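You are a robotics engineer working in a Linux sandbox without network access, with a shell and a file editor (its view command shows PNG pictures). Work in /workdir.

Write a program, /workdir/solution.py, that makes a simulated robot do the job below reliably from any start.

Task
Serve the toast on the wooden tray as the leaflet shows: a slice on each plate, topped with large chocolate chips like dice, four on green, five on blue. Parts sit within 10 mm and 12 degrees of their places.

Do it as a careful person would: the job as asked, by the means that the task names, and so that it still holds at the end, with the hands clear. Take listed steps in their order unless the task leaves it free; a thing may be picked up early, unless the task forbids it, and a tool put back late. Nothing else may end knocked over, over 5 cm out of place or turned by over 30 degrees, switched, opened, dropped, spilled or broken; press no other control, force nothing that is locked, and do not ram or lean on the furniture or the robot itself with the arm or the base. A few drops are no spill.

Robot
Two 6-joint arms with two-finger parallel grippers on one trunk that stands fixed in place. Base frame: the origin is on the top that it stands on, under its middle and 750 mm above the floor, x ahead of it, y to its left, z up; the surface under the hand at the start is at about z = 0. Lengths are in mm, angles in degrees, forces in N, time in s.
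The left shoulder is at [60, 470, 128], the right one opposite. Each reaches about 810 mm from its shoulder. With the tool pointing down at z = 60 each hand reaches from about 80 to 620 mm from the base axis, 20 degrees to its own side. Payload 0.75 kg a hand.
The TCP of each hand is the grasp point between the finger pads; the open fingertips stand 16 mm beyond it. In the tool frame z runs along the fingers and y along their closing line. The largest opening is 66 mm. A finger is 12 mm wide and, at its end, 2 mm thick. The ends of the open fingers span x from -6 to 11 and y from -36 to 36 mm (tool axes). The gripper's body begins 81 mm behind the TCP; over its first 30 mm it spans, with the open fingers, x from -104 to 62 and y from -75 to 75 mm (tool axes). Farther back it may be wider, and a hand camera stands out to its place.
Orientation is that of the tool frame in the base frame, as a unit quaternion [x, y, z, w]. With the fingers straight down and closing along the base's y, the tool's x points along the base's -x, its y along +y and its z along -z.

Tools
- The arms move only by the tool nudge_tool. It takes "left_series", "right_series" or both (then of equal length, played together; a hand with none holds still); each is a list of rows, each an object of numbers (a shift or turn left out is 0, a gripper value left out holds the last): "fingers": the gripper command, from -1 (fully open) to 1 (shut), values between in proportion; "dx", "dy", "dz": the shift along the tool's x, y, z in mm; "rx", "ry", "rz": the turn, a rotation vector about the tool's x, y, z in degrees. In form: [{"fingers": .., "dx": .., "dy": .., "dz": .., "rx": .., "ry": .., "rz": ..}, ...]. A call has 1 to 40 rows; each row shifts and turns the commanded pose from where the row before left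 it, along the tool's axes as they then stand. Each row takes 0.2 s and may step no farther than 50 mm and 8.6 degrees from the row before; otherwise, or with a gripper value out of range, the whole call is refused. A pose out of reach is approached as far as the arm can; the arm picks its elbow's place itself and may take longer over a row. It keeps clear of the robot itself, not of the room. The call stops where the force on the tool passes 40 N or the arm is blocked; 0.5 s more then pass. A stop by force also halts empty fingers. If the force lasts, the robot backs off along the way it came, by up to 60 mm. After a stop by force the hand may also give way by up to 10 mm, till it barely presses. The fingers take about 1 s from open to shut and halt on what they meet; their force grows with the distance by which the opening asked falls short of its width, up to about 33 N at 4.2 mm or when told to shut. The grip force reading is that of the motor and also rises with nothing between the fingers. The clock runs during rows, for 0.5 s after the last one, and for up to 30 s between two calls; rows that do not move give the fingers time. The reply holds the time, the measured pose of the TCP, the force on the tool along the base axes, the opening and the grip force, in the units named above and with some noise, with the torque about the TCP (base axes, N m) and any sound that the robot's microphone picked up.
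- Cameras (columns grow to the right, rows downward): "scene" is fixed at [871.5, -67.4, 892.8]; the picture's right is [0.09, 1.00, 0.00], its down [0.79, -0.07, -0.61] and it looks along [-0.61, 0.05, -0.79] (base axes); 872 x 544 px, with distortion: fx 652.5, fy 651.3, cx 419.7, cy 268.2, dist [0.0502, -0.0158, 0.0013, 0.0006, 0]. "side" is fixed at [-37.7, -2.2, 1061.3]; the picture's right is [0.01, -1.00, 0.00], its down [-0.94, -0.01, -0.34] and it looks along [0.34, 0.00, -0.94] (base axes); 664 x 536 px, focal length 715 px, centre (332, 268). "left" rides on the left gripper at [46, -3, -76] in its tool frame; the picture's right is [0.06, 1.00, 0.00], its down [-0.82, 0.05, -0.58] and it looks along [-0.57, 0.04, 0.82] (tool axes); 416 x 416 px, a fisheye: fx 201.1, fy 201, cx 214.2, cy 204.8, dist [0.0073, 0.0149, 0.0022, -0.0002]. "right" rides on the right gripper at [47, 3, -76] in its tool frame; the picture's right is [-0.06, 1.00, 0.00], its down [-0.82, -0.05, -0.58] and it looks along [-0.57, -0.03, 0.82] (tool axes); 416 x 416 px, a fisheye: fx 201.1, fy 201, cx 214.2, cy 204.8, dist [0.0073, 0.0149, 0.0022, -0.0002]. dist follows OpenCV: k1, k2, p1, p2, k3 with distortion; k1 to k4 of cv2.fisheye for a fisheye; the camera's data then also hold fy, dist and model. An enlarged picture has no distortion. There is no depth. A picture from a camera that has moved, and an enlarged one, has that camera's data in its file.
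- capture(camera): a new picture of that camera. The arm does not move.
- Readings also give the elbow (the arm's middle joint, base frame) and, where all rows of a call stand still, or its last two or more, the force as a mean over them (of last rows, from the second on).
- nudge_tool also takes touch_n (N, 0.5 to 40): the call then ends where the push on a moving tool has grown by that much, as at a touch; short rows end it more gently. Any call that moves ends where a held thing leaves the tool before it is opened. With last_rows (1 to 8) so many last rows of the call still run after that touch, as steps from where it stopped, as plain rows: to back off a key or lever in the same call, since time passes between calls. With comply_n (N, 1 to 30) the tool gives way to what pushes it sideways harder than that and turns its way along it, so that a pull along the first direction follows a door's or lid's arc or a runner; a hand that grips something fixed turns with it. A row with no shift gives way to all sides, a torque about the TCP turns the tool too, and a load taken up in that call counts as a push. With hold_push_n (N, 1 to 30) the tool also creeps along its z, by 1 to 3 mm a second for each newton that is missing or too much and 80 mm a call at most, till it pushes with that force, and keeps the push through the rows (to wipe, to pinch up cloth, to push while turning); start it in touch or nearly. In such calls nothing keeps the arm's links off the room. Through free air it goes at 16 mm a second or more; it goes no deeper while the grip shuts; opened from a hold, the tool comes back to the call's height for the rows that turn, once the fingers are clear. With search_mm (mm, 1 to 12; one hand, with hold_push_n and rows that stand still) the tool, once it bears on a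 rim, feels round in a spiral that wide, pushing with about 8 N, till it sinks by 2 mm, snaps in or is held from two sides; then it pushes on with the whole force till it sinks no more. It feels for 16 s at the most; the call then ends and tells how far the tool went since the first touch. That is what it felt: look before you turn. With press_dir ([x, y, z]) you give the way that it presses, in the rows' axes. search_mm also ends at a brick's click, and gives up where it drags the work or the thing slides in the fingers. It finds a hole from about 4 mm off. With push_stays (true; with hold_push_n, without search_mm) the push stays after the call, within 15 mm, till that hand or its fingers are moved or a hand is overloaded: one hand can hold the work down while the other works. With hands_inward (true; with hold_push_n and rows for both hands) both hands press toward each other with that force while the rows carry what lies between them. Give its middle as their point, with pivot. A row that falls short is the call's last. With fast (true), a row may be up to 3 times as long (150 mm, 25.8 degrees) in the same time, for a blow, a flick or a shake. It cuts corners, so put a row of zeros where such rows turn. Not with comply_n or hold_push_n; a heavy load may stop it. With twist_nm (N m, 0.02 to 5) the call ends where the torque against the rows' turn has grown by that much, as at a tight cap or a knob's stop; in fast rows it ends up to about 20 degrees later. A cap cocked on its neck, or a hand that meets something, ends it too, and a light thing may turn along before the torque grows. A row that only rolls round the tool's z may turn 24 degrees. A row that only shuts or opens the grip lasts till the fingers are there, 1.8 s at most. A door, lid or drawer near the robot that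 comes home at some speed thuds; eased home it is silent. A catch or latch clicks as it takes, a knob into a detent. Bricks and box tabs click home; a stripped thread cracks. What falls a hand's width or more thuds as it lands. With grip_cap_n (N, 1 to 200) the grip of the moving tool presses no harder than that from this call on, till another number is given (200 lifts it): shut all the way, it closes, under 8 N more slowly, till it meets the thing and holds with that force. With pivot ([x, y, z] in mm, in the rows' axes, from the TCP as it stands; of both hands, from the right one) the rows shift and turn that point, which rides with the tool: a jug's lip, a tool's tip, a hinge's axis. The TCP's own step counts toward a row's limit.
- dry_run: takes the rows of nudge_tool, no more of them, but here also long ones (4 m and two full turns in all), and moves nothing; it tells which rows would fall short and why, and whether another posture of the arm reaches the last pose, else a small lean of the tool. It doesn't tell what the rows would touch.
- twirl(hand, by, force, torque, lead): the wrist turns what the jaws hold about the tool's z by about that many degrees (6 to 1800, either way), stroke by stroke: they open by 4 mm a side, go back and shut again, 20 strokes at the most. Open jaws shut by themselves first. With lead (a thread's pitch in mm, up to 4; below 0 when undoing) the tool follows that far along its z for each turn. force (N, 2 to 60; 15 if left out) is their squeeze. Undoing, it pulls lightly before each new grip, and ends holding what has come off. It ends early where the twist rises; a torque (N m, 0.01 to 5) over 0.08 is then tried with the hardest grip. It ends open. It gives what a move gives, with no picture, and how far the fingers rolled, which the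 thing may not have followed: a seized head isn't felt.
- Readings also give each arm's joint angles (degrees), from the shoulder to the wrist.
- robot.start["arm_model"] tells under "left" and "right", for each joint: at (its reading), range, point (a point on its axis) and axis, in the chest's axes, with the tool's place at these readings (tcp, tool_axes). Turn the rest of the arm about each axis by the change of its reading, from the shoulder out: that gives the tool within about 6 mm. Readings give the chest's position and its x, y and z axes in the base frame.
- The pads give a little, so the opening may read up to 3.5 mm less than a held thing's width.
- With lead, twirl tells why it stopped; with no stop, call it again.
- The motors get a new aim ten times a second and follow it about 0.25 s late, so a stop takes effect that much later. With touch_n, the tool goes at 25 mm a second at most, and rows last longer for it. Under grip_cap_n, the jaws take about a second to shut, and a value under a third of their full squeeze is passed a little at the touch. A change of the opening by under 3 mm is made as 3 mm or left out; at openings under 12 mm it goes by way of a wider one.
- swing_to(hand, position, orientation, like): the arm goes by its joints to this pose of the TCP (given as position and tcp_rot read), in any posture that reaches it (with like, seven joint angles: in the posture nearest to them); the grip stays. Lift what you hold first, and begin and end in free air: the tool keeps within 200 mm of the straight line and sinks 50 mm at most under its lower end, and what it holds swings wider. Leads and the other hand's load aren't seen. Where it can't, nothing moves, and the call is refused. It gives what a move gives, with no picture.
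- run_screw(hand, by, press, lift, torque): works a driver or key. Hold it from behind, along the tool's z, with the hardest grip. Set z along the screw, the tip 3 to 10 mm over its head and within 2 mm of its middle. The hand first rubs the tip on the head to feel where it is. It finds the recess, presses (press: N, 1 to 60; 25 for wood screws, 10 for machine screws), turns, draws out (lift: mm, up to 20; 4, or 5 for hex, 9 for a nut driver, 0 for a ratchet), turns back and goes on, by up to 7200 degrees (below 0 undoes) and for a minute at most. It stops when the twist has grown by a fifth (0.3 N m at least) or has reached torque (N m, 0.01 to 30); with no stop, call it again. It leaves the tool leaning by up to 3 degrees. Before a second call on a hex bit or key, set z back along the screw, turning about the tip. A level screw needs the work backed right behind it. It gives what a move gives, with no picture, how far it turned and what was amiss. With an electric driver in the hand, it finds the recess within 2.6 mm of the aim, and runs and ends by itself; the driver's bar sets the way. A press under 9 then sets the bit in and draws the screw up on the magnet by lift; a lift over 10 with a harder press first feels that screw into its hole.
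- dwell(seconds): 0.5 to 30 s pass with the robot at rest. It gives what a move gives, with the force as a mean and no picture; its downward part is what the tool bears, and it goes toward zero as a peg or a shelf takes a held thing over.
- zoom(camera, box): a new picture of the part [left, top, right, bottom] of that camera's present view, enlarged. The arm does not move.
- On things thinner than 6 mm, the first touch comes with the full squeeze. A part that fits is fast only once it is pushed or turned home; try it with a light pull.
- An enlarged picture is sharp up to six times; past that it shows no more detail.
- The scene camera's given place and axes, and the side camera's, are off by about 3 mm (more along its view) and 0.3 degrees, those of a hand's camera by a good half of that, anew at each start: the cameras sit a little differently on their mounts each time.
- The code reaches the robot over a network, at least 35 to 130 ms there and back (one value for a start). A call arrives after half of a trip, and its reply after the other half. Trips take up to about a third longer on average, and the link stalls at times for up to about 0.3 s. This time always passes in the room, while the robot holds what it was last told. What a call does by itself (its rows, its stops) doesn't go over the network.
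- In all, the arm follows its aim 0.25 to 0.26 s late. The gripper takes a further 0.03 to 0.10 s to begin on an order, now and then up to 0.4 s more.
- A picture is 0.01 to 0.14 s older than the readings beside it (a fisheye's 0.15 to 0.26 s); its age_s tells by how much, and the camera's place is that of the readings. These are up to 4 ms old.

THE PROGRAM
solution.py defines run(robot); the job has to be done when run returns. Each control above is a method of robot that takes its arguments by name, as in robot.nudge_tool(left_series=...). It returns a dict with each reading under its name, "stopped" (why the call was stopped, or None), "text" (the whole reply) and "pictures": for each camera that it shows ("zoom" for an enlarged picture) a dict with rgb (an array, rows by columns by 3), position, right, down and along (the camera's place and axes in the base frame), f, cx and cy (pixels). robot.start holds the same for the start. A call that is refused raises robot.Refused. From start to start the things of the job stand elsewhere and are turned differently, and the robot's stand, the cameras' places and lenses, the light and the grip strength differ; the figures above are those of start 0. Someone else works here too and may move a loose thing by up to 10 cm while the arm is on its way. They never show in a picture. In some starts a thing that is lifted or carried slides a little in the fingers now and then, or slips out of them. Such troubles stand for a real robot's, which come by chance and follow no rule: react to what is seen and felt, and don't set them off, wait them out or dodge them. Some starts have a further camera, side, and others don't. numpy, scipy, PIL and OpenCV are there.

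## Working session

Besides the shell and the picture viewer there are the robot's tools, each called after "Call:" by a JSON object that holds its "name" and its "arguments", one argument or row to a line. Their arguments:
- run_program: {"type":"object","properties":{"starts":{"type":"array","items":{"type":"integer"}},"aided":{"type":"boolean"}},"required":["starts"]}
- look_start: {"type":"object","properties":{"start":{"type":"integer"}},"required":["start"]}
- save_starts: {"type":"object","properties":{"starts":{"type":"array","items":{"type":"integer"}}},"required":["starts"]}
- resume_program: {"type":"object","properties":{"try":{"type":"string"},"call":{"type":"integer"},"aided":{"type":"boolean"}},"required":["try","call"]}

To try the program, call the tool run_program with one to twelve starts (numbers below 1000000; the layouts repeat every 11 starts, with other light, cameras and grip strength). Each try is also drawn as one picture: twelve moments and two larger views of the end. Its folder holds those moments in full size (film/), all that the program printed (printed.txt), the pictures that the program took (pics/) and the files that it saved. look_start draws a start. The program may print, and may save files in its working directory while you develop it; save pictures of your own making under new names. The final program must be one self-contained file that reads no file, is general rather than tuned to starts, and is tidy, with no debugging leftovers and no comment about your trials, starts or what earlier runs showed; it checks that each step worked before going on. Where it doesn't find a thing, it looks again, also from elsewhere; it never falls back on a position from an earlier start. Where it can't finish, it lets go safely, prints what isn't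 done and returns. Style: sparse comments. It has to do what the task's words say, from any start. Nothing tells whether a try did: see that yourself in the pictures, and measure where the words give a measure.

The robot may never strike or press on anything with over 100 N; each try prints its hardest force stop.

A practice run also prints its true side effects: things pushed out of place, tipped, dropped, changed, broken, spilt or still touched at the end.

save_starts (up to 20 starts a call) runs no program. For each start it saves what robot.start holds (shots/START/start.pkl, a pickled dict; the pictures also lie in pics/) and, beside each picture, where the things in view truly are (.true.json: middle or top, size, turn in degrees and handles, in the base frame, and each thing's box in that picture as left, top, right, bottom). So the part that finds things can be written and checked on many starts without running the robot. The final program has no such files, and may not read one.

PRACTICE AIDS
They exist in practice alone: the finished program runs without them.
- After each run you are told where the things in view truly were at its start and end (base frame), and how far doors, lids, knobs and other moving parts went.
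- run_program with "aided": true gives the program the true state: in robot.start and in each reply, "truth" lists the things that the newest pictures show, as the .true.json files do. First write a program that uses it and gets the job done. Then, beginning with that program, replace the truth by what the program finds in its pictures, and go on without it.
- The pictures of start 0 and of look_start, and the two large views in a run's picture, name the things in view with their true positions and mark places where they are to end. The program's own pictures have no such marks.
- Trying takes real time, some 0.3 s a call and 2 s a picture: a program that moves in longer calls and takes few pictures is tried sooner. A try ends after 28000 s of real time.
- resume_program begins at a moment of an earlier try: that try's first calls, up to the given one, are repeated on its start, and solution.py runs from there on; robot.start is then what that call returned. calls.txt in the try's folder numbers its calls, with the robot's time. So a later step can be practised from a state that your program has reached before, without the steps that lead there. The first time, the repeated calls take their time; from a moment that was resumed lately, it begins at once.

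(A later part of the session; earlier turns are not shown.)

```bash
cd /workdir && cat src/70_job.py
```

```text
# The job

# For the left hand; the right one mirrors them.
REST = ((300, 440, 300), 0, 0)
LOOKOUTS = [((240, 250, 330), -70, 0), ((200, 200, 330), -25, 32), ((330, 360, 330), -20, 0),
            ((90, 230, 330), -85, 0), ((350, 200, 300), -45, 15)]
# Where the hand stands to look at a thing, in its own axes.
OVERHEAD, SIDELONG = (-25, 0, -100), [(-32, -90, -70), (-32, 90, -70)]
TOLERANCE, TURN_TOLERANCE = 10.0, 12.0
ATTEMPTS = 7

# A way to pick or place: how easy it is, tool poses in free air before and after, and its terms.
Option = collections.namedtuple('Option', 'ease before after terms')
Goal = collections.namedtuple('Goal', 'text miss limit step')
Plan = collections.namedtuple('Plan', 'merit arm pick place', defaults=(0.0, None, None, None))


def best(plans):
    return max(plans, key=lambda plan: plan.merit, default=Plan())


class Hands(Scene):
    """Moving, looking and holding, whatever the thing."""

    def go(self, arm, pose, opening=None):
        arm.sync()
        load = arm.load.corners(inv(arm.at()) @ arm.load.at()) if arm.load else None
        room = Room(self, arm, max(arm.opening, opening or 0), load=load)
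        path = room.route(arm.at(), pose, 16 if arm.load else 26)
        if path is None:
            raise Trouble(f'the {arm.side} arm has no clear way')
        arm.follow(path, opening)

    def station(self, spot, arms=None):
        (x, y, z), heading, lean = spot
        for arm in sorted(arms or self.arms, key=lambda arm: arm.sign * arm.at()[1, 3]):
            pose = aimed((x, y * arm.sign, z), heading * arm.sign, lean)
            if not arm.load and norm(untwist(inv(pose) @ arm.at())) > 25:
                self.go(arm, pose, FULLY_OPEN)

    def tour(self):
        """What all cameras show from one lookout after another."""
        for spot in LOOKOUTS:
            with contextlib.suppress(Trouble):
                self.station(spot)
            yield zip(*map(self.look, self.fixed + [arm.camera for arm in self.arms]))

    def survey(self):
        """Look till every thing has been seen."""
        unseen = [t for t in self.things if t.parent is not self.rack and not t.held()]
        needless = [self.leaflet] + [self.rack] * (not self.rack.filled())
        unseen = [t for t in unseen if not (t.known and t in needless)]
        for count, (views, verdicts) in enumerate(self.tour()):
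            for thing in list(unseen):
                verdict = [seen.get(thing) for seen in verdicts]
                if not any(verdict) and False in verdict:
                    thing.known = False
                ready = not thing.known and (count or thing.rank < Rack.rank)
                if any(verdict) or ready and self.find(thing, views):
                    unseen.remove(thing)
            if not unseen:
                return
        missing = [thing.name for thing in unseen if not thing.known and thing not in needless]
        if missing:
            raise Trouble('not found: ' + ', '.join(missing))

    def confirm(self, camera, *needed):
        """Look for the needed things; where this camera cannot tell, the fixed ones decide."""
        view, seen = self.look(camera)
        for thing in needed:
            sights = itertools.chain([seen], (self.look(other)[1] for other in self.fixed))
            if not next((s[thing] for s in sights if s.get(thing) is not None), thing.sure()):
                raise Trouble(f'the {thing.name} is not where it should be')
        return view

    def see(self, camera, *needed):
        """Look, and make sure that nothing has been moved."""
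        before = {t: t.at() for t in self.things if t.known and not t.held()}
        view = self.confirm(camera, *needed)
        for thing, pose in before.items():
            if norm((thing.at() - pose)[:3, 3]) > 15:
                raise Trouble(f'the {thing.name} has moved')
        return view

    def inspect(self, arm, surface, offset=OVERHEAD):
        """Look at a thing and the chips on it from above."""
        arm.slide(up(arm.at(), max(0, 80 - arm.at()[2, 3])))
        room, middle = Room(self, arm, FULLY_OPEN), surface.at()[:3, 3]
        heading = bearing(middle - arm.base[:3, 3])
        poses = [(back(aimed(middle, heading + aside, lean) @ move(*offset), more),
                  0.98 ** (lean + more + abs(aside))) for aside, lean, more in
                 itertools.product((0, -35, 35), (0, 10, 20, 30), (0, 35, 70))]
        self.go(arm, max(poses, key=lambda pair: room.ease(pair[0]) * pair[1])[0], FULLY_OPEN)
        view = self.confirm(arm.camera, surface)
        self.sight_chips(view, surface)
        return view

    def examine(self, arm, surface):
        """Tell from three views which chips lie on their sides, and which way they point."""
        sights = []
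        for offset in (*SIDELONG, OVERHEAD):
            view = self.inspect(arm, surface, offset)
            into = inv(arm.camera.at()) @ surface.at()
            sights += [(chip, chip_misfits(view, into @ move(*chip)))
                       for chip in self.chips_in(view, surface)[0]]
        surface.toppled = []
        for chip in surface.chips:
            misfits = [misfit for other, misfit in sights if norm(other - chip) < 8]
            if len(misfits) > 1:
                misfit = np.sqrt(np.mean(misfits, 0))
                if misfit[0] - misfit.min() > 0.08:
                    surface.toppled.append((chip, bearing(surface.at() @ Chip.lies[misfit.argmin()][:, 2])))

    def transfer(self, arm, thing, picks, places):
        """The best pair of a pick and a place that clear ways lead to."""
        def merit(pair):
            way = arm.joints(pair[0].after) - arm.joints(pair[1].before)
            return pair[0].ease * pair[1].ease * math.exp(-norm(way) / 600)

        pairs = [(a, b) for a in picks if a.ease for b in places if b.ease]
        pairs.sort(key=merit)
        for _ in range(10):
            if not pairs:
                break
            pick, place = pairs.pop()
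            loaded = Room(self, arm, 15, without=[thing], load=thing.corners(inv(pick.terms)))
            if not arm.load and not Room(self, arm, FULLY_OPEN).route(arm.at(), pick.before, 40):
                pairs = [pair for pair in pairs if pair[0] is not pick]
            elif loaded.route(pick.after, place.before, 40):
                return Plan(merit((pick, place)), arm, pick, place)
        return Plan()

    def approach(self, thing, planner, opening):
        self.station(REST)
        plan = planner()
        if not plan.merit:
            raise Trouble(f'the {thing.name} cannot be reached')
        self.go(plan.arm, plan.pick.before, opening)
        return plan.arm, plan.pick.terms

    def pinch(self, arm, thing, widths, openings=(0,), force=200):
        """Shut to one opening after another till the thing is held."""
        wide = arm.opening
        for opening in openings:
            arm.fingers(opening, force)
            if arm.hold() > 0.7 and widths[0] < arm.opening < widths[1]:
                arm.load, thing.handled = thing, True
                return
            arm.fingers(wide)
        raise Trouble(f'the fingers missed the {thing.name}')

    def lift(self, arm, height):
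        arm.slide(up(arm.at(), height), 8)
        if not arm.holding():
            raise Trouble(f'the {arm.load.name} has not come along')

    def carry(self, arm, places):
        """Take the load to the best of the places."""
        held = Option(1.0, arm.at(), arm.at(), inv(arm.load.at()) @ arm.at())
        plan = self.transfer(arm, arm.load, [held], places)
        if not plan.merit:
            raise Trouble(f'the {arm.load.name} cannot be brought to its place')
        self.go(arm, plan.place.before)
        if not arm.holding():
            raise Trouble(f'the {arm.load.name} has slipped out')
        return plan.place.terms

    def release(self, arm):
        """Open the fingers where they are; what they held has to be found anew."""
        arm.fingers(min(FULLY_OPEN, arm.opening + 14))
        if arm.load:
            arm.load.put(arm.load.at(), np.zeros(6))
            arm.load.known, arm.load = False, None

    def withdraw(self, arm):
        """Get a hand away from the things after a step was broken off."""
        if (arm.hold() < 0.5 or not arm.load) and arm.opening < 17:
            self.release(arm)
        room = Room(self, arm, arm.opening)
        for distance, height in ((0 if arm.load else 30, 0), (0, 40), (0, 40)):
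            pose = up(back(arm.at(), distance), height)
            if room.clearance(arm.angles()) > 60:
                break
            if joint_room(arm.joints(pose)) > -5:
                arm.slide(pose, 8)
            else:
                arm.follow([arm.angles() - [0, rise, 0, 0, 0, 0] for rise in range(1, 6)])

    def let_go(self, arm):
        """Set a load down on whatever is below it."""
        if arm.load:
            room = Room(self, arm, arm.opening, load=arm.load.corners(inv(arm.at()) @ arm.load.at()))
            poses = [up(arm.at(), -depth) for depth in range(0, 600, 3)]
            arm.slide(next(pose for pose in poses if room.clearance(arm.joints(pose)) < 3), 6)
            self.release(arm)
        self.withdraw(arm)


class Job(Hands):
    def __init__(self, robot):
        super().__init__(robot)
        self.end = 0
        self.served = {}
        self.attempts = collections.Counter()
        self.accepted = set()

    # Plates

    def plate_place(self, name):
        return self.tray.at() @ Rz(self.end) @ move(PLATE_PLACES[name], 0, TRAY_FLOOR)

    def plate_miss(self, name):
        plate = self.plates[name]
        if not plate.known or plate.held():
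            return math.inf
        off = inv(self.plate_place(name)) @ plate.at()
        return max(norm(off[:3, 3]) / TOLERANCE, tilt(off) / TURN_TOLERANCE)

    def plate_offset(self, name):
        return (self.plate_place(name) - self.plates[name].at())[:2, 3]

    def rim_options(self, arm, plate, pose, grip, shift=(0, 0)):
        room = Room(self, arm, RIM_OPENING, touching=(GROUND, plate), without=[plate])
        options = []
        for heading in range(0, 360, 10):
            tool = pose @ Rz(heading) @ grip
            outside = up(back(tool, 45), 70)
            ease = room.ease(tool, move(*shift) @ tool, back(tool, 15), up(tool, 55), outside)
            options.append(Option(ease, outside, up(tool, 55), Rz(heading) @ grip))
        return options

    def plate_places(self, arm, name, grip):
        options = self.rim_options(arm, self.plates[name], self.plate_place(name), grip)
        return [option._replace(before=option.after) for option in options]

    def plan_plate(self, name, shift=(0, 0)):
        plate = self.plates[name]
        return best(self.transfer(arm, plate, self.rim_options(arm, plate, plate.at(), grip, shift),
                                  self.plate_places(arm, name, grip))
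                    for arm in self.arms for grip in map(rim_grip, (90, -90)))

    def grip_plate(self, name, shift):
        plate = self.plates[name]
        arm, grip = self.approach(plate, lambda: self.plan_plate(name, shift), RIM_OPENING)
        self.see(arm.camera, plate)
        arm.slide(back(plate.at() @ grip, 40))
        arm.arrive(back(plate.at() @ grip, 24), 1.5)
        self.see(arm.camera, plate)
        arm.slide(back(plate.at() @ grip, 17))
        arm.arrive(plate.at() @ grip, 3)
        self.pinch(arm, plate, (1, 8))
        arm.grip = grip
        return arm

    def lift_plate(self, arm, plate):
        droop = about(apply(arm.at(), PINCH), 17 * unit(np.cross([0, 0, 1], arm.at()[:3, 2])))
        plate.put(droop @ plate.at(), [3, 3, 6, 4, 4, 0], arm)
        self.lift(arm, 55)
        self.see(arm.camera, plate)

    def bring_plate(self, arm, name):
        plate = self.plates[name]
        grip = self.carry(arm, self.plate_places(arm, name, arm.grip))
        for camera in self.fixed:
            self.see(camera)
        self.belief.loosen(plate.index, [3, 3, 3, 3, 3, 0])
        self.see(arm.camera, plate)
        droop = tilt(plate.at()) * unit(np.cross(plate.at()[:3, 2], [0, 0, 1]))
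        level = about(apply(arm.at(), PINCH), droop) @ plate.at()
        slip = (level - arm.at() @ inv(grip))[:2, 3]
        tool = move(*at_most(4, slip) - slip) @ self.plate_place(name) @ grip
        arm.settle(up(tool, 45), 1.5)
        arm.arrive(up(tool, 2), 2)
        plate.put(self.plate_place(name), [5, 5, 1, 1, 1, 0], self.tray)

    def seat_plate(self, arm, name):
        """Slide a plate that is gripped and stands on the tray to its place, and let go."""
        plate, arm.load = self.plates[name], None
        for left in (2, 1, 0):
            arm.settle(move(*self.plate_offset(name)) @ arm.at(), 1.2)
            arm.relax()
            arm.fingers(16)
            plate.put(self.plate_place(name), [5, 5, 0.5, 0.3, 0.3, 0], self.tray)
            self.see(arm.camera)
            if not left or norm(self.plate_offset(name)) < 3:
                break
            arm.fingers(0, 200)
            arm.hold()
        arm.slide(up(back(arm.at(), 2), 4), opening=28)
        arm.slide(back(arm.at(), 40), 8)
        arm.slide(up(arm.at(), 60))
        self.see(arm.camera, plate)

    def set_plate(self, name):
        plate = self.plates[name]
        nearby = self.plate_miss(name) < (6 if name in self.served else 2)
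        arm = plate.parent
        if not plate.held():
            arm = self.grip_plate(name, self.plate_offset(name) * nearby)
            if not nearby:
                self.lift_plate(arm, plate)
        if not nearby:
            self.bring_plate(arm, name)
        self.seat_plate(arm, name)

    # Slices

    def slice_place(self, name):
        """The middle of the plate as it stands, a little toward its place on the tray."""
        off = -self.plate_offset(name)
        return move(*off - at_most(3, 0.4 * off), SLICE_ON_PLATE) @ self.plate_place(name)

    def slice_miss(self, name):
        toast = self.served.get(name)
        if not toast or not toast.known or toast.held():
            return math.inf
        off = untwist(inv(up(self.plate_place(name), SLICE_ON_PLATE)) @ toast.at())
        on_plate = norm((toast.at() - self.plates[name].at())[:2, 3])
        return max(norm(off[:3]) / TOLERANCE, on_plate / TOLERANCE, norm(off[3:]) / TURN_TOLERANCE)

    def slice_places(self, arm, name, toast, grip):
        narrow, wide = (Room(self, arm, opening, (GROUND, self.plates[name]), [toast])
                        for opening in (15, FULLY_OPEN))
        options = []
        for face, slope in itertools.product((0, 180), (37, 45, 53)):
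            stood, *open_poses = [self.slice_place(name) @ pose
                                  for pose in laying(Ry(face) @ grip, slope)]
            ease = min(narrow.ease(stood, up(stood, 40)), wide.ease(stood, *open_poses))
            options.append(Option(ease * (1.3 - slope / 100), up(stood, 40), None, (face, slope)))
        return options

    def plan_slice(self, name, toast):
        plans = []
        for arm in self.arms:
            room = Room(self, arm, SLICE_OPENING, without=[toast])
            for side, roll in itertools.product(range(-180, 180, 15), (0, 180)):
                grip = face_grip(side, roll)
                tool = toast.at() @ grip
                ease = room.ease(tool, back(tool, 70), up(tool, 60))
                ease *= math.cos(math.radians(wrap(4 * side) / 4)) ** 3
                if ease:
                    pick = Option(ease, back(tool, 70), up(tool, 60), grip)
                    places = self.slice_places(arm, name, toast, grip)
                    plans.append(self.transfer(arm, toast, [pick], places))
        return best(plans)

    def pick_slice(self, name, slices):
        self.station(REST)
        plans = {toast: self.plan_slice(name, toast) for toast in slices}
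        toast = max(plans, key=lambda t: plans[t].merit)
        arm, grip = self.approach(toast, lambda: plans[toast], SLICE_OPENING)
        # The fingers go in whole millimetres from where they stand, so they start from shut.
        arm.fingers(0, 200)
        arm.fingers(SLICE_OPENING)
        landmark = toast if toast.known else self.rack
        self.see(arm.camera, landmark)
        arm.arrive(back(toast.at() @ grip, 32), 2)
        self.see(arm.camera, landmark)
        arm.arrive(toast.at() @ grip, 1)
        self.pinch(arm, toast, (8, 12.4), SOFT_OPENINGS, force=1)
        toast.put(toast.at(), [2, 2, 1, 2, 2, 2], arm)
        toast.known, self.served[name] = True, toast
        self.lift(arm, 60)

    def lay_slice(self, name):
        toast = self.served[name]
        arm = toast.parent
        face, slope = self.carry(arm, self.slice_places(arm, name, toast, inv(toast.at()) @ arm.at()))
        toast.put(toast.at() @ Ry(face), [4, 4, 1, 1.5, 1.5, 4], arm)
        for camera in [arm.camera] + self.fixed:
            self.see(camera)
        stood, *open_poses = [self.slice_place(name) @ pose
                              for pose in laying(inv(toast.at()) @ arm.at(), slope)]
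        arm.arrive(up(stood, 3), 2)
        arm.fingers(22)
        arm.load = None
        toast.put(self.slice_place(name), toast.play, self.tray)
        arm.fingers(FULLY_OPEN)
        for pose in open_poses:
            arm.slide(pose, 6)
        self.inspect(arm, toast)

    def push_slice(self, name):
        """Push a slice to its place on the plate, from the side where that gains most."""
        toast = self.served[name]
        tips = TIP + np.outer([-1, 1], [0, PUSH_OPENING / 2, 0])

        def stroke(touch, outward):
            return toast.at() @ move(*5 * outward) @ touch, self.slice_place(name) @ touch

        def plans():
            for arm in self.arms:
                room = Room(self, arm, PUSH_OPENING, (GROUND, self.plates[name], toast))
                for side, lean, roll in itertools.product(
                        range(0, 360, 90), (-20, 0, 12, 25, 40), (0, 180)):
                    touch, outward = edge_touch(side, lean, roll)
                    start, end = stroke(touch, outward)
                    ways = apply(touch, tips) - apply(inv(toast.at()) @ end, tips)
                    ease = room.ease(start, end, up(start, 50)) * (1 - abs(lean - 10) / 60)
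                    yield Plan(max(0, *ways @ outward) * ease ** 0.3, arm,
                               Option(ease, up(start, 50), None, (touch, outward)))

        arm, (touch, outward) = self.approach(toast, lambda: best(plans()), PUSH_OPENING)
        self.see(arm.camera, toast)
        start, end = stroke(touch, outward)
        arm.arrive(up(start, 12), 1.5)
        arm.slide(up(start, 2), 6)
        arm.slide(end, 3)
        arm.slide(up(move(*4 * toast.at()[:3, :3] @ outward) @ arm.at(), 4), 6)
        pushed = untwist(inv(toast.at()) @ self.slice_place(name))
        toast.put(toast.at() @ twist(0.7 * pushed), toast.play, self.tray)
        self.inspect(arm, toast)

    def set_slice(self, name):
        toast = self.served.get(name)
        if self.slice_miss(name) < 4:
            self.push_slice(name)
        else:
            if not toast or not toast.held():
                self.pick_slice(name, [toast] if toast else self.rack.filled())
            self.lay_slice(name)

    def check_slices(self):
        for toast in self.served.values():
            self.examine(self.chip_arm(), toast)

    # Chips

    def chip_arm(self):
        """The arm by the dish, with the other one out of its way."""
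        arm = min(self.arms, key=lambda arm: norm((arm.base - self.dish.at())[:3, 3]))
        self.station(REST, [self.other(arm)])
        return arm

    def chip_place(self, name, spot):
        """In the slice's frame: between the place on the tray and the one on the slice."""
        planned = apply(inv(self.served[name].at()) @ self.plate_place(name), (*spot, SLICE_ON_PLATE))
        return np.r_[spot + at_most(4, (planned[:2] - spot) / 2), Slice.floor]

    def chip_miss(self, name, spot):
        if self.slice_miss(name) == math.inf:
            return math.inf
        misses = [norm(chip - self.chip_place(name, spot)) for chip in self.served[name].chips]
        return min(misses, default=math.inf) / TOLERANCE

    def spare_chips(self, name, spot):
        """Chips that hold no other place, stray ones first."""
        for surface in [*self.served.values(), *self.plates.values(), self.tray, self.table, self.dish]:
            taken = [self.chip_place(n, s) for n, toast in self.served.items() if toast is surface
                     for s in CHIP_PLACES[n] if (n, s) != (name, spot)]
            for chip in surface.chips:
                if all(norm(chip - place) > TOLERANCE for place in taken):
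                    yield surface, chip

    def chip_options(self, arm, surface, point, grip, headings=range(0, 360, 15)):
        """The fingertips may brush what is served, though they had better not."""
        served = (self.tray, *self.plates.values(), *self.served.values())
        strict, room = (Room(self, arm, CHIP_OPENING, (GROUND, surface, *more)) for more in ((), served))
        others = [apply(surface.at(), chip) for chip in surface.chips if norm(chip - point) > 8]
        point = apply(surface.at(), point)
        options = []
        for heading in headings:
            tool = move(*point) @ Rz(heading) @ grip
            if ease := room.ease(up(tool, 5), up(tool, 45)):
                tips = apply(tool, np.vstack(finger_pair(CHIP_OPENING, [5])))
                gap = min([norm(tips - other).min() - 8 for other in others]
                          + [8, strict.clearance(arm.joints(up(tool, 3))) - SAFE_GAP])
                options.append(Option(ease * math.exp(gap / 2.5 - 3.2), up(tool, 45), up(tool, 45),
                                      Rz(heading) @ grip))
        return options

    def plan_chip(self, source, target):
        plans = []
        for arm, lean in itertools.product(self.arms, (0, 12, 24, 36)):
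            grip = chip_grip(lean)
            picks, places = (self.chip_options(arm, *spot, grip) for spot in (source, target))
            plan = self.transfer(arm, self.chip, picks, places)
            plans.append(plan._replace(merit=plan.merit * (1 - lean / 50) ** 2))
        return best(plans)

    def hunt_chips(self):
        """Look for chips step by step, first closely and then all over the table."""
        for surface in (self.dish, *self.served.values(), *self.plates.values()):
            yield self.inspect(self.chip_arm(), surface)
        for views, _ in self.tour():
            for surface in (*self.plates.values(), self.tray, self.table, self.dish):
                yield self.sight_strays(views, surface)

    def pick_chip(self, name, spot):
        if not any(self.spare_chips(name, spot)):
            for _ in self.hunt_chips():
                if any(self.spare_chips(name, spot)):
                    break
        self.chip_arm()
        surface, chip = next(self.spare_chips(name, spot), (None, None))
        if not surface:
            raise Trouble('no spare chip is to be seen')
        target = self.served[name], self.chip_place(name, spot)
        self.grip_chip(surface, chip, self.plan_chip((surface, chip), target))

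    def grip_chip(self, surface, chip, plan):
        if not plan.merit:
            raise Trouble('the chip cannot be reached')
        arm, grip = plan.arm, plan.pick.terms
        self.station(REST, [self.other(arm)])
        self.go(arm, plan.pick.before, CHIP_OPENING)
        self.sight_chips(self.see(arm.camera, surface), surface)
        surface.chips.sort(key=lambda other: norm(other - chip))
        surface.toppled = []
        if not surface.chips or norm(surface.chips[0] - chip) > 12:
            raise Trouble('the chip is not where it was')
        foot = move(*apply(surface.at(), surface.chips.pop(0)))
        arm.arrive(up(foot @ grip, 14), 1.2)
        arm.slide(up(foot @ grip, 5))
        if arm.force[2] > 5:
            raise Trouble('the fingers have come down on something')
        arm.fingers(21)
        arm.lower(foot @ grip)
        self.pinch(arm, self.chip, (8, 19), force=6)
        self.chip.put(foot, np.zeros(6), arm)
        arm.grip = plan.place.terms
        self.lift(arm, 45)

    def lay_chip(self, toast, point):
        arm = self.chip.parent
        grip = self.carry(arm, self.chip_options(arm, toast, point, arm.grip))
        self.see(arm.camera, toast)
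        tool = move(*apply(toast.at(), point)) @ grip
        arm.arrive(up(tool, 9), 1.2)
        arm.slide(up(tool, 2), 6)
        arm.fingers(CHIP_OPENING)
        arm.load = None
        self.chip.put(tool, np.zeros(6))
        self.inspect(arm, toast)

    def set_chip(self, name, spot):
        if not self.chip.held():
            self.pick_chip(name, spot)
        self.lay_chip(self.served[name], self.chip_place(name, spot))

    def plan_righting(self, toast, chip, heading):
        """Grip it leaning one way and let it go leaning the other, so that it falls on its foot."""
        plans = []
        for arm, roll in itertools.product(self.arms, (0, 180)):
            picks, places = [], []
            for lean in range(0, 50, 8):
                for options, way, headings in ((picks, -1, [heading]), (places, 1, range(0, 360, 15))):
                    grip = move(2 * way + 1) @ waist_grip(way * lean, roll)
                    options += [option._replace(ease=option.ease ** 0.5 * math.exp(lean / 15))
                                for option in self.chip_options(arm, toast, chip, grip, headings)]
            plans.append(self.transfer(arm, self.chip, picks, places))
        return best(plans)

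    def right_chip(self, toast, chip, heading):
        if not self.chip.held():
            self.station(REST)
            self.grip_chip(toast, chip, self.plan_righting(toast, chip, heading))
        self.lay_chip(toast, chip)

    # The whole

    def end_merit(self, end):
        """How well the arms can serve with the tray taken this way round; its ends are alike."""
        self.end = end
        standing = {name: plate.rest for name, plate in self.plates.items()}
        merits = []
        for name, plate in self.plates.items():
            merits.append(self.plan_plate(name).merit)
            plate.rest = self.plate_place(name) @ inv(plate.at()) @ plate.rest
        merits += [best(self.plan_slice(name, t) for t in self.rack.slices).merit for name in standing]
        for name, plate in self.plates.items():
            plate.rest = standing[name]
        as_pictured = self.plate_place('green')[0, 1] > 0.7
        return min(merits) * (3 if as_pictured else 1)

    def goals(self):
        """What is to be done, in the leaflet's order."""
        for name in PLATE_PLACES:
            yield Goal(f'{name} plate on the tray', self.plate_miss(name), 0.35,
                       functools.partial(self.set_plate, name))
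        for name in PLATE_PLACES:
            yield Goal(f'slice on the {name} plate', self.slice_miss(name), 0.6,
                       functools.partial(self.set_slice, name))
        for name, spots in CHIP_PLACES.items():
            for number, spot in enumerate(spots, 1):
                yield Goal(f'chip {number} on {name}', self.chip_miss(name, spot), 0.6,
                           functools.partial(self.set_chip, name, spot))
        for name, toast in self.served.items():
            for chip, heading in toast.toppled:
                yield Goal(f'chips upright on {name}', math.inf, 0,
                           functools.partial(self.right_chip, toast, chip, heading))

    def next_goal(self):
        """A part is held to well under the tolerance at first, and less strictly with each attempt."""
        for goal in self.goals():
            limit = min(0.8, goal.limit + 0.1 * self.attempts[goal.text])
            if goal.miss > min(0.88, limit + 0.2 * (goal.text in self.accepted)):
                self.accepted.discard(goal.text)
                return goal
            self.accepted.add(goal.text)
        return None

    def prepare(self):
        for arm in self.arms:
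            self.sight_fingers(self.view(arm.camera))
        self.survey()
        blue, green = sorted(self.plates.values(), key=lambda plate: np.median(plate.hues))
        self.plates = {'green': green, 'blue': blue}
        for name, plate in self.plates.items():
            plate.name = name + ' plate'
        self.station(REST)
        self.end = max((0, 180), key=self.end_merit)

    def attempt(self, text, step):
        try:
            step()
            return True
        except (Trouble, self.robot.Refused) as trouble:
            print(f'{text}: {trouble}; looking again')
        for arm in self.arms:
            with contextlib.suppress(Trouble):
                self.withdraw(arm)
        self.survey()
        return False

    def work(self):
        goal = self.next_goal()
        while goal:
            self.attempts[goal.text] += 1
            if self.attempts[goal.text] > ATTEMPTS:
                raise Trouble(f'no success with: {goal.text}')
            self.attempt(goal.text, goal.step)
            if not any(arm.load for arm in self.arms):
                goal = self.next_goal()

    def serve(self):
        self.prepare()
        while self.next_goal():
            self.work()
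            if not any(self.attempt('last check', self.check_slices) for _ in range(3)):
                raise Trouble('the last check could not be made')


def run(robot):
    job = Job(robot)
    try:
        job.serve()
    except (Trouble, robot.Refused) as trouble:
        print(f'Stopped: {trouble}')
    for arm in job.arms:
        with contextlib.suppress(Trouble, robot.Refused):
            job.let_go(arm)
            job.station(REST, [arm])
    undone = [goal.text for goal in job.goals() if goal.miss > 1]
    print('Not done: ' + ', '.join(undone) if undone else 'The toast is served.')
```

```bash
cd /workdir && cat src/10_geometry.py src/20_things.py
```

```text
"""Serve toast on the tray: two plates, a slice on each, and chocolate chips like dice.

Poses are 4x4 matrices; lengths are in mm and angles in degrees.
"""
import collections
import contextlib
import functools
import itertools
import math
import time

import cv2
import numpy as np
from scipy.spatial.transform import Rotation


class Trouble(Exception):
    """A step did not work."""


# Geometry

def move(x=0.0, y=0.0, z=0.0):
    T = np.eye(4)
    T[:3, 3] = x, y, z
    return T


def turn(i, j, angle):
    T = np.eye(4)
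    T[i, i] = T[j, j] = math.cos(math.radians(angle))
    T[j, i] = math.sin(math.radians(angle))
    T[i, j] = -T[j, i]
    return T


def Rx(angle):
    return turn(1, 2, angle)


def Ry(angle):
    return turn(2, 0, angle)


def Rz(angle):
    return turn(0, 1, angle)


def inv(T):
    U = np.eye(4)
    U[:3, :3] = T[:3, :3].T
    U[:3, 3] = -U[:3, :3] @ T[:3, 3]
    return U


def twist(v):
    T = move(*v[:3])
    T[:3, :3] = cv2.Rodrigues(np.radians(v[3:6]))[0]
    return T


def untwist(T):
    return np.r_[T[:3, 3], Rotation.from_matrix(T[:3, :3]).as_rotvec(degrees=True)]


def apply(T, points):
    return np.asarray(points) @ T[:3, :3].T + T[:3, 3]


def norm(v):
    return np.linalg.norm(v, axis=-1)


def unit(v):
    return v / (norm(v)[..., None] + 1e-12)


def at_most(length, v):
    return unit(v) * min(length, norm(v))


def bearing(v):
    return math.degrees(math.atan2(v[1], v[0]))


def tilt(T):
    return math.degrees(math.acos(min(1.0, max(-1.0, T[2, 2]))))


def wrap(angle):
    return (angle + 180) % 360 - 180


def ring(radius, z, count=72):
    a = (np.arange(count) + 0.5) * 2 * np.pi / count
    return np.c_[radius * np.cos(a), radius * np.sin(a), np.full(count, z)]


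def rounded(half_x, half_y, radius, z):
    points = ring(radius, z, 32)
    return points + np.sign(points) * [half_x - radius, half_y - radius, 0]


def grid(xs, ys, zs):
    return np.stack(np.meshgrid(xs, ys, zs, indexing='ij'), -1).reshape(-1, 3).astype(float)


def linearise(function, x, states):
    value = function(x)
    slope = np.zeros((len(value), len(x)))
    for i in states:
        y = x.copy()
        y[i] += 0.01
        slope[:, i] = (function(y) - value) / 0.01
    return value, slope


class Belief:
    """One Gaussian over the errors of the arms, the cameras and the things' places."""

    def __init__(self):
        self.x = np.zeros(0)
        self.P = np.zeros((0, 0))

    def add(self, sigma):
        index = len(self.x) + np.arange(len(sigma))
        self.x = np.pad(self.x, (0, len(sigma)))
        self.P = np.pad(self.P, (0, len(sigma)))
        self.loosen(index, sigma)
        return index

    def loosen(self, index, sigma):
        self.P[index, index] += np.square(sigma)

    def fade(self, index, keep, sigma):
        self.x[index] *= keep
        self.P[index] *= keep
        self.P[:, index] *= keep
        self.loosen(index, np.multiply(sigma, math.sqrt(1 - keep ** 2)))

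    def spread(self, miss, states):
        value, slope = linearise(miss, self.x, states)
        return value, slope @ self.P @ slope.T

    def surprise(self, miss, states, weight):
        value, spread = self.spread(miss, states)
        return value @ np.linalg.solve(np.eye(len(value)) + weight @ spread, weight @ value)

    def fuse(self, miss, states, weight):
        x = self.x
        for _ in range(3):
            value, slope = linearise(miss, x, states)
            cross = self.P @ slope.T
            gain = cross @ np.linalg.solve(np.eye(len(value)) + weight @ slope @ cross, weight)
            x = self.x - gain @ (value + slope @ (self.x - x))
        self.x = x
        self.P -= gain @ cross.T
        self.P = (self.P + self.P.T) / 2


class Frame:
    """An uncertain pose that rides on a parent: the room (None), an arm or another frame."""

    def __init__(self, belief, pose, sigma, parent=None):
        self.belief = belief
        self.index = belief.add(np.zeros(6))
        self.put(pose, sigma, parent)

    def put(self, pose, sigma, parent=None):
        self.parent = parent
        self.rest = inv(parent.at()) @ pose if parent else pose
        self.belief.fade(self.index, 0, sigma)

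    def at(self, x=None):
        x = self.belief.x if x is None else x
        pose = self.rest @ twist(x[self.index])
        return self.parent.at(x) @ pose if self.parent else pose

    def states(self):
        return set(self.index) | (self.parent.states() if self.parent else set())


# The things

TRAY_FLOOR = 5.0
PLATE_RADIUS = 75.0
PLATE_RIM = 17.0
SLICE_ON_PLATE = 18.0
SLICE_THICKNESS = 12.0
SLICE_SIDE = np.array([(0, 57.4), (16, 55.3), (27, 49.6), (34.5, 42), (39, 30), (42.5, 10),
                       (43, -43), (42, -49), (37.5, -52.6)])
SLICE_OUTLINE = np.vstack([SLICE_SIDE, SLICE_SIDE[:0:-1] * [-1, 1]])
SLICE_IN_RACK = [move(x, 0, 64.6) @ Rz(90) @ Rx(90) for x in (-26, 26)]
BOARD = Rz(-90) @ Rx(60)
# Strips across the leaflet: how far up, from where and to where.
BOARD_PRINTED = [(42, 62, 192), (92, 62, 192), (62, -85, 35), (92, -80, 40), (195, -190, -112)]
BOARD_BLANK = [(15, -90, 205), (125, -90, 50), (125, -205, -145), (150, -205, 95),
               (240, -205, 205)]

# The leaflet's plan: plates along the tray, chips about a slice's middle.
PLATE_PLACES = {'green': -81.0, 'blue': 81.0}
CORNERS = [(-24, 27), (24, 27), (-24, -27), (24, -27)]
CHIP_PLACES = {'green': CORNERS, 'blue': [(0, 0)] + CORNERS}

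RESTING = np.array([1, 1, 0, 0, 0, 0.5])
LEVEL = np.array([0, 0, 0.3, 0.15, 0.15, 0])
ASKEW = np.array([0, 0, 6, 5, 5, 0])


def solid(pose, half, radius=0.0):
    """A box about the pose whose upright edges are rounded."""
    return pose, np.array(half, float), radius


def disc(radius, z):
    points = grid(np.arange(-radius, radius + 1, 5), np.arange(-radius, radius + 1, 5), [z])
    return points[norm(points[:, :2]) <= radius]


def within(outline, point):
    return cv2.pointPolygonTest(cv2.convexHull(np.float32(outline[:, :2])), point[:2], False) > 0


class Thing(Frame):
    hulls = ()
    solids = ()
    marks = None
    yaws = (0,)
    symmetric = False
    colour = 'wood'
    rank = 0
    floor = 0.0
    lies_on = ()
    play = LEVEL + 10 * RESTING

    def __init__(self, belief, name):
        super().__init__(belief, np.eye(4), np.zeros(6))
        self.name = name
        self.known = self.handled = False
        self.hues = []
        self.chips = []
        self.toppled = []

    def shapes(self):
        return self.hulls

    def template(self):
        """Groups of points that show the thing's colour (1) or do not (-1)."""
        return [(self.marks, 1)]

    def ground(self, spot):
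        return np.r_[spot, self.floor]

    def corners(self, pose):
        return apply(pose, self.hulls[0][::3])

    def held(self):
        return isinstance(self.parent, Arm)

    def sure(self):
        return self.known and np.sqrt(self.belief.P.diagonal()[self.index[:2]].max()) < 4.5


class Tray(Thing):
    hulls = [np.vstack([rounded(172.5, 92.5, 15, 15.5), rounded(169.5, 89.5, 12, 0)])]
    solids = [solid(move(0, y, 8.5), (172.5, 3.5, 8.5)) for y in (-89, 89)]
    solids += [solid(move(x, 0, 8.5), (3.5, 92.5, 8.5)) for x in (-169, 169)]
    marks = grid(np.arange(-170, 171, 5), np.arange(-90, 91, 5), [10])
    yaws = range(-88, 90, 4)
    floor = TRAY_FLOOR


class Plate(Thing):
    hulls = [np.vstack([ring(PLATE_RADIUS, 17.5), ring(50, 0)])]
    solids = [solid(move(z=9.5), (75, 75, 9.5), 75)]
    marks = disc(75, 15)
    symmetric = True
    colour = 'glaze'
    rank = 1
    floor = 15.0
    lies_on = (Tray,)
    play = np.array([10, 10, 1, 1, 1, 0])

    def ground(self, spot):
        return np.r_[spot, 8 + 13 * (norm(spot) / PLATE_RADIUS) ** 2.4]


class Dish(Thing):
    hulls = [np.vstack([ring(82, 30), ring(68, 3)])]
    solids = [solid(move(z=15.5), (83, 83, 15.5), 83)]
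    marks = disc(80, 25)
    symmetric = True
    colour = 'yellow'
    rank = 1
    floor = 4.2
    play = LEVEL + [10, 10, 0, 0, 0, 0]


class Slice(Thing):
    hulls = [np.array([(x, y, z) for x, y in SLICE_OUTLINE for z in (-5.5, 5.5)])]
    solids = [solid(move(y=2.4), (43, 55, 6), 6)]
    marks = np.array([point for point in disc(70, 5) if within(SLICE_OUTLINE, point)])
    yaws = range(0, 360, 10)
    colour = 'toast'
    rank = 2
    floor = SLICE_THICKNESS / 2
    lies_on = (Tray, Plate)
    play = np.array([8, 8, 2, 3, 3, 6])


class Chip(Thing):
    hulls = [np.vstack([ring(7, 0, 16), ring(7.3, 3.5, 16), ring(5.2, 7.4, 16), [(0, 0, 10.5)]])]
    lies = [np.eye(4)] + [Rz(heading) @ Ry(121) for heading in range(0, 360, 15)]


class Table(Thing):
    hulls = [grid((-50, 680), (-560, 560), [0])]
    rank = -1

    def sure(self):
        return True


class Rack(Thing):
    hulls = [grid((-50, 50), (-50, 50), (0, 12))]
    solids = [solid(move(z=27.5), (50, 50, 27.5))]
    yaws = range(-90, 90, 6)
    rank = 3
    slices = ()

    def filled(self):
        return [s for s in self.slices if s.parent is self]

    def shapes(self):
        return self.hulls + [apply(s.rest, s.hulls[0]) for s in self.filled()]

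    def template(self):
        faces = Slice.marks[Slice.marks[:, 1] % 25 == 0] * [1, 1, 0]
        base = grid(range(-45, 46, 10), range(-45, 46, 10), [10])
        return [(np.vstack([base] + [apply(s.rest, faces) for s in self.filled()]), 1)]


class Leaflet(Thing):
    hulls = [apply(BOARD, grid((-210, 210), (0, 305), (0, -3)))]
    solids = [solid(BOARD @ move(0, 152, -50), (210, 155, 50))]
    yaws = range(-15, 16, 3)
    colour = 'print'
    rank = 4

    def template(self):
        return [(apply(BOARD, [(u, v, 0) for v, a, b in strips for u in range(a, b, 5)]), sign)
                for strips, sign in ((BOARD_PRINTED, 1), (BOARD_BLANK, -1))]
```

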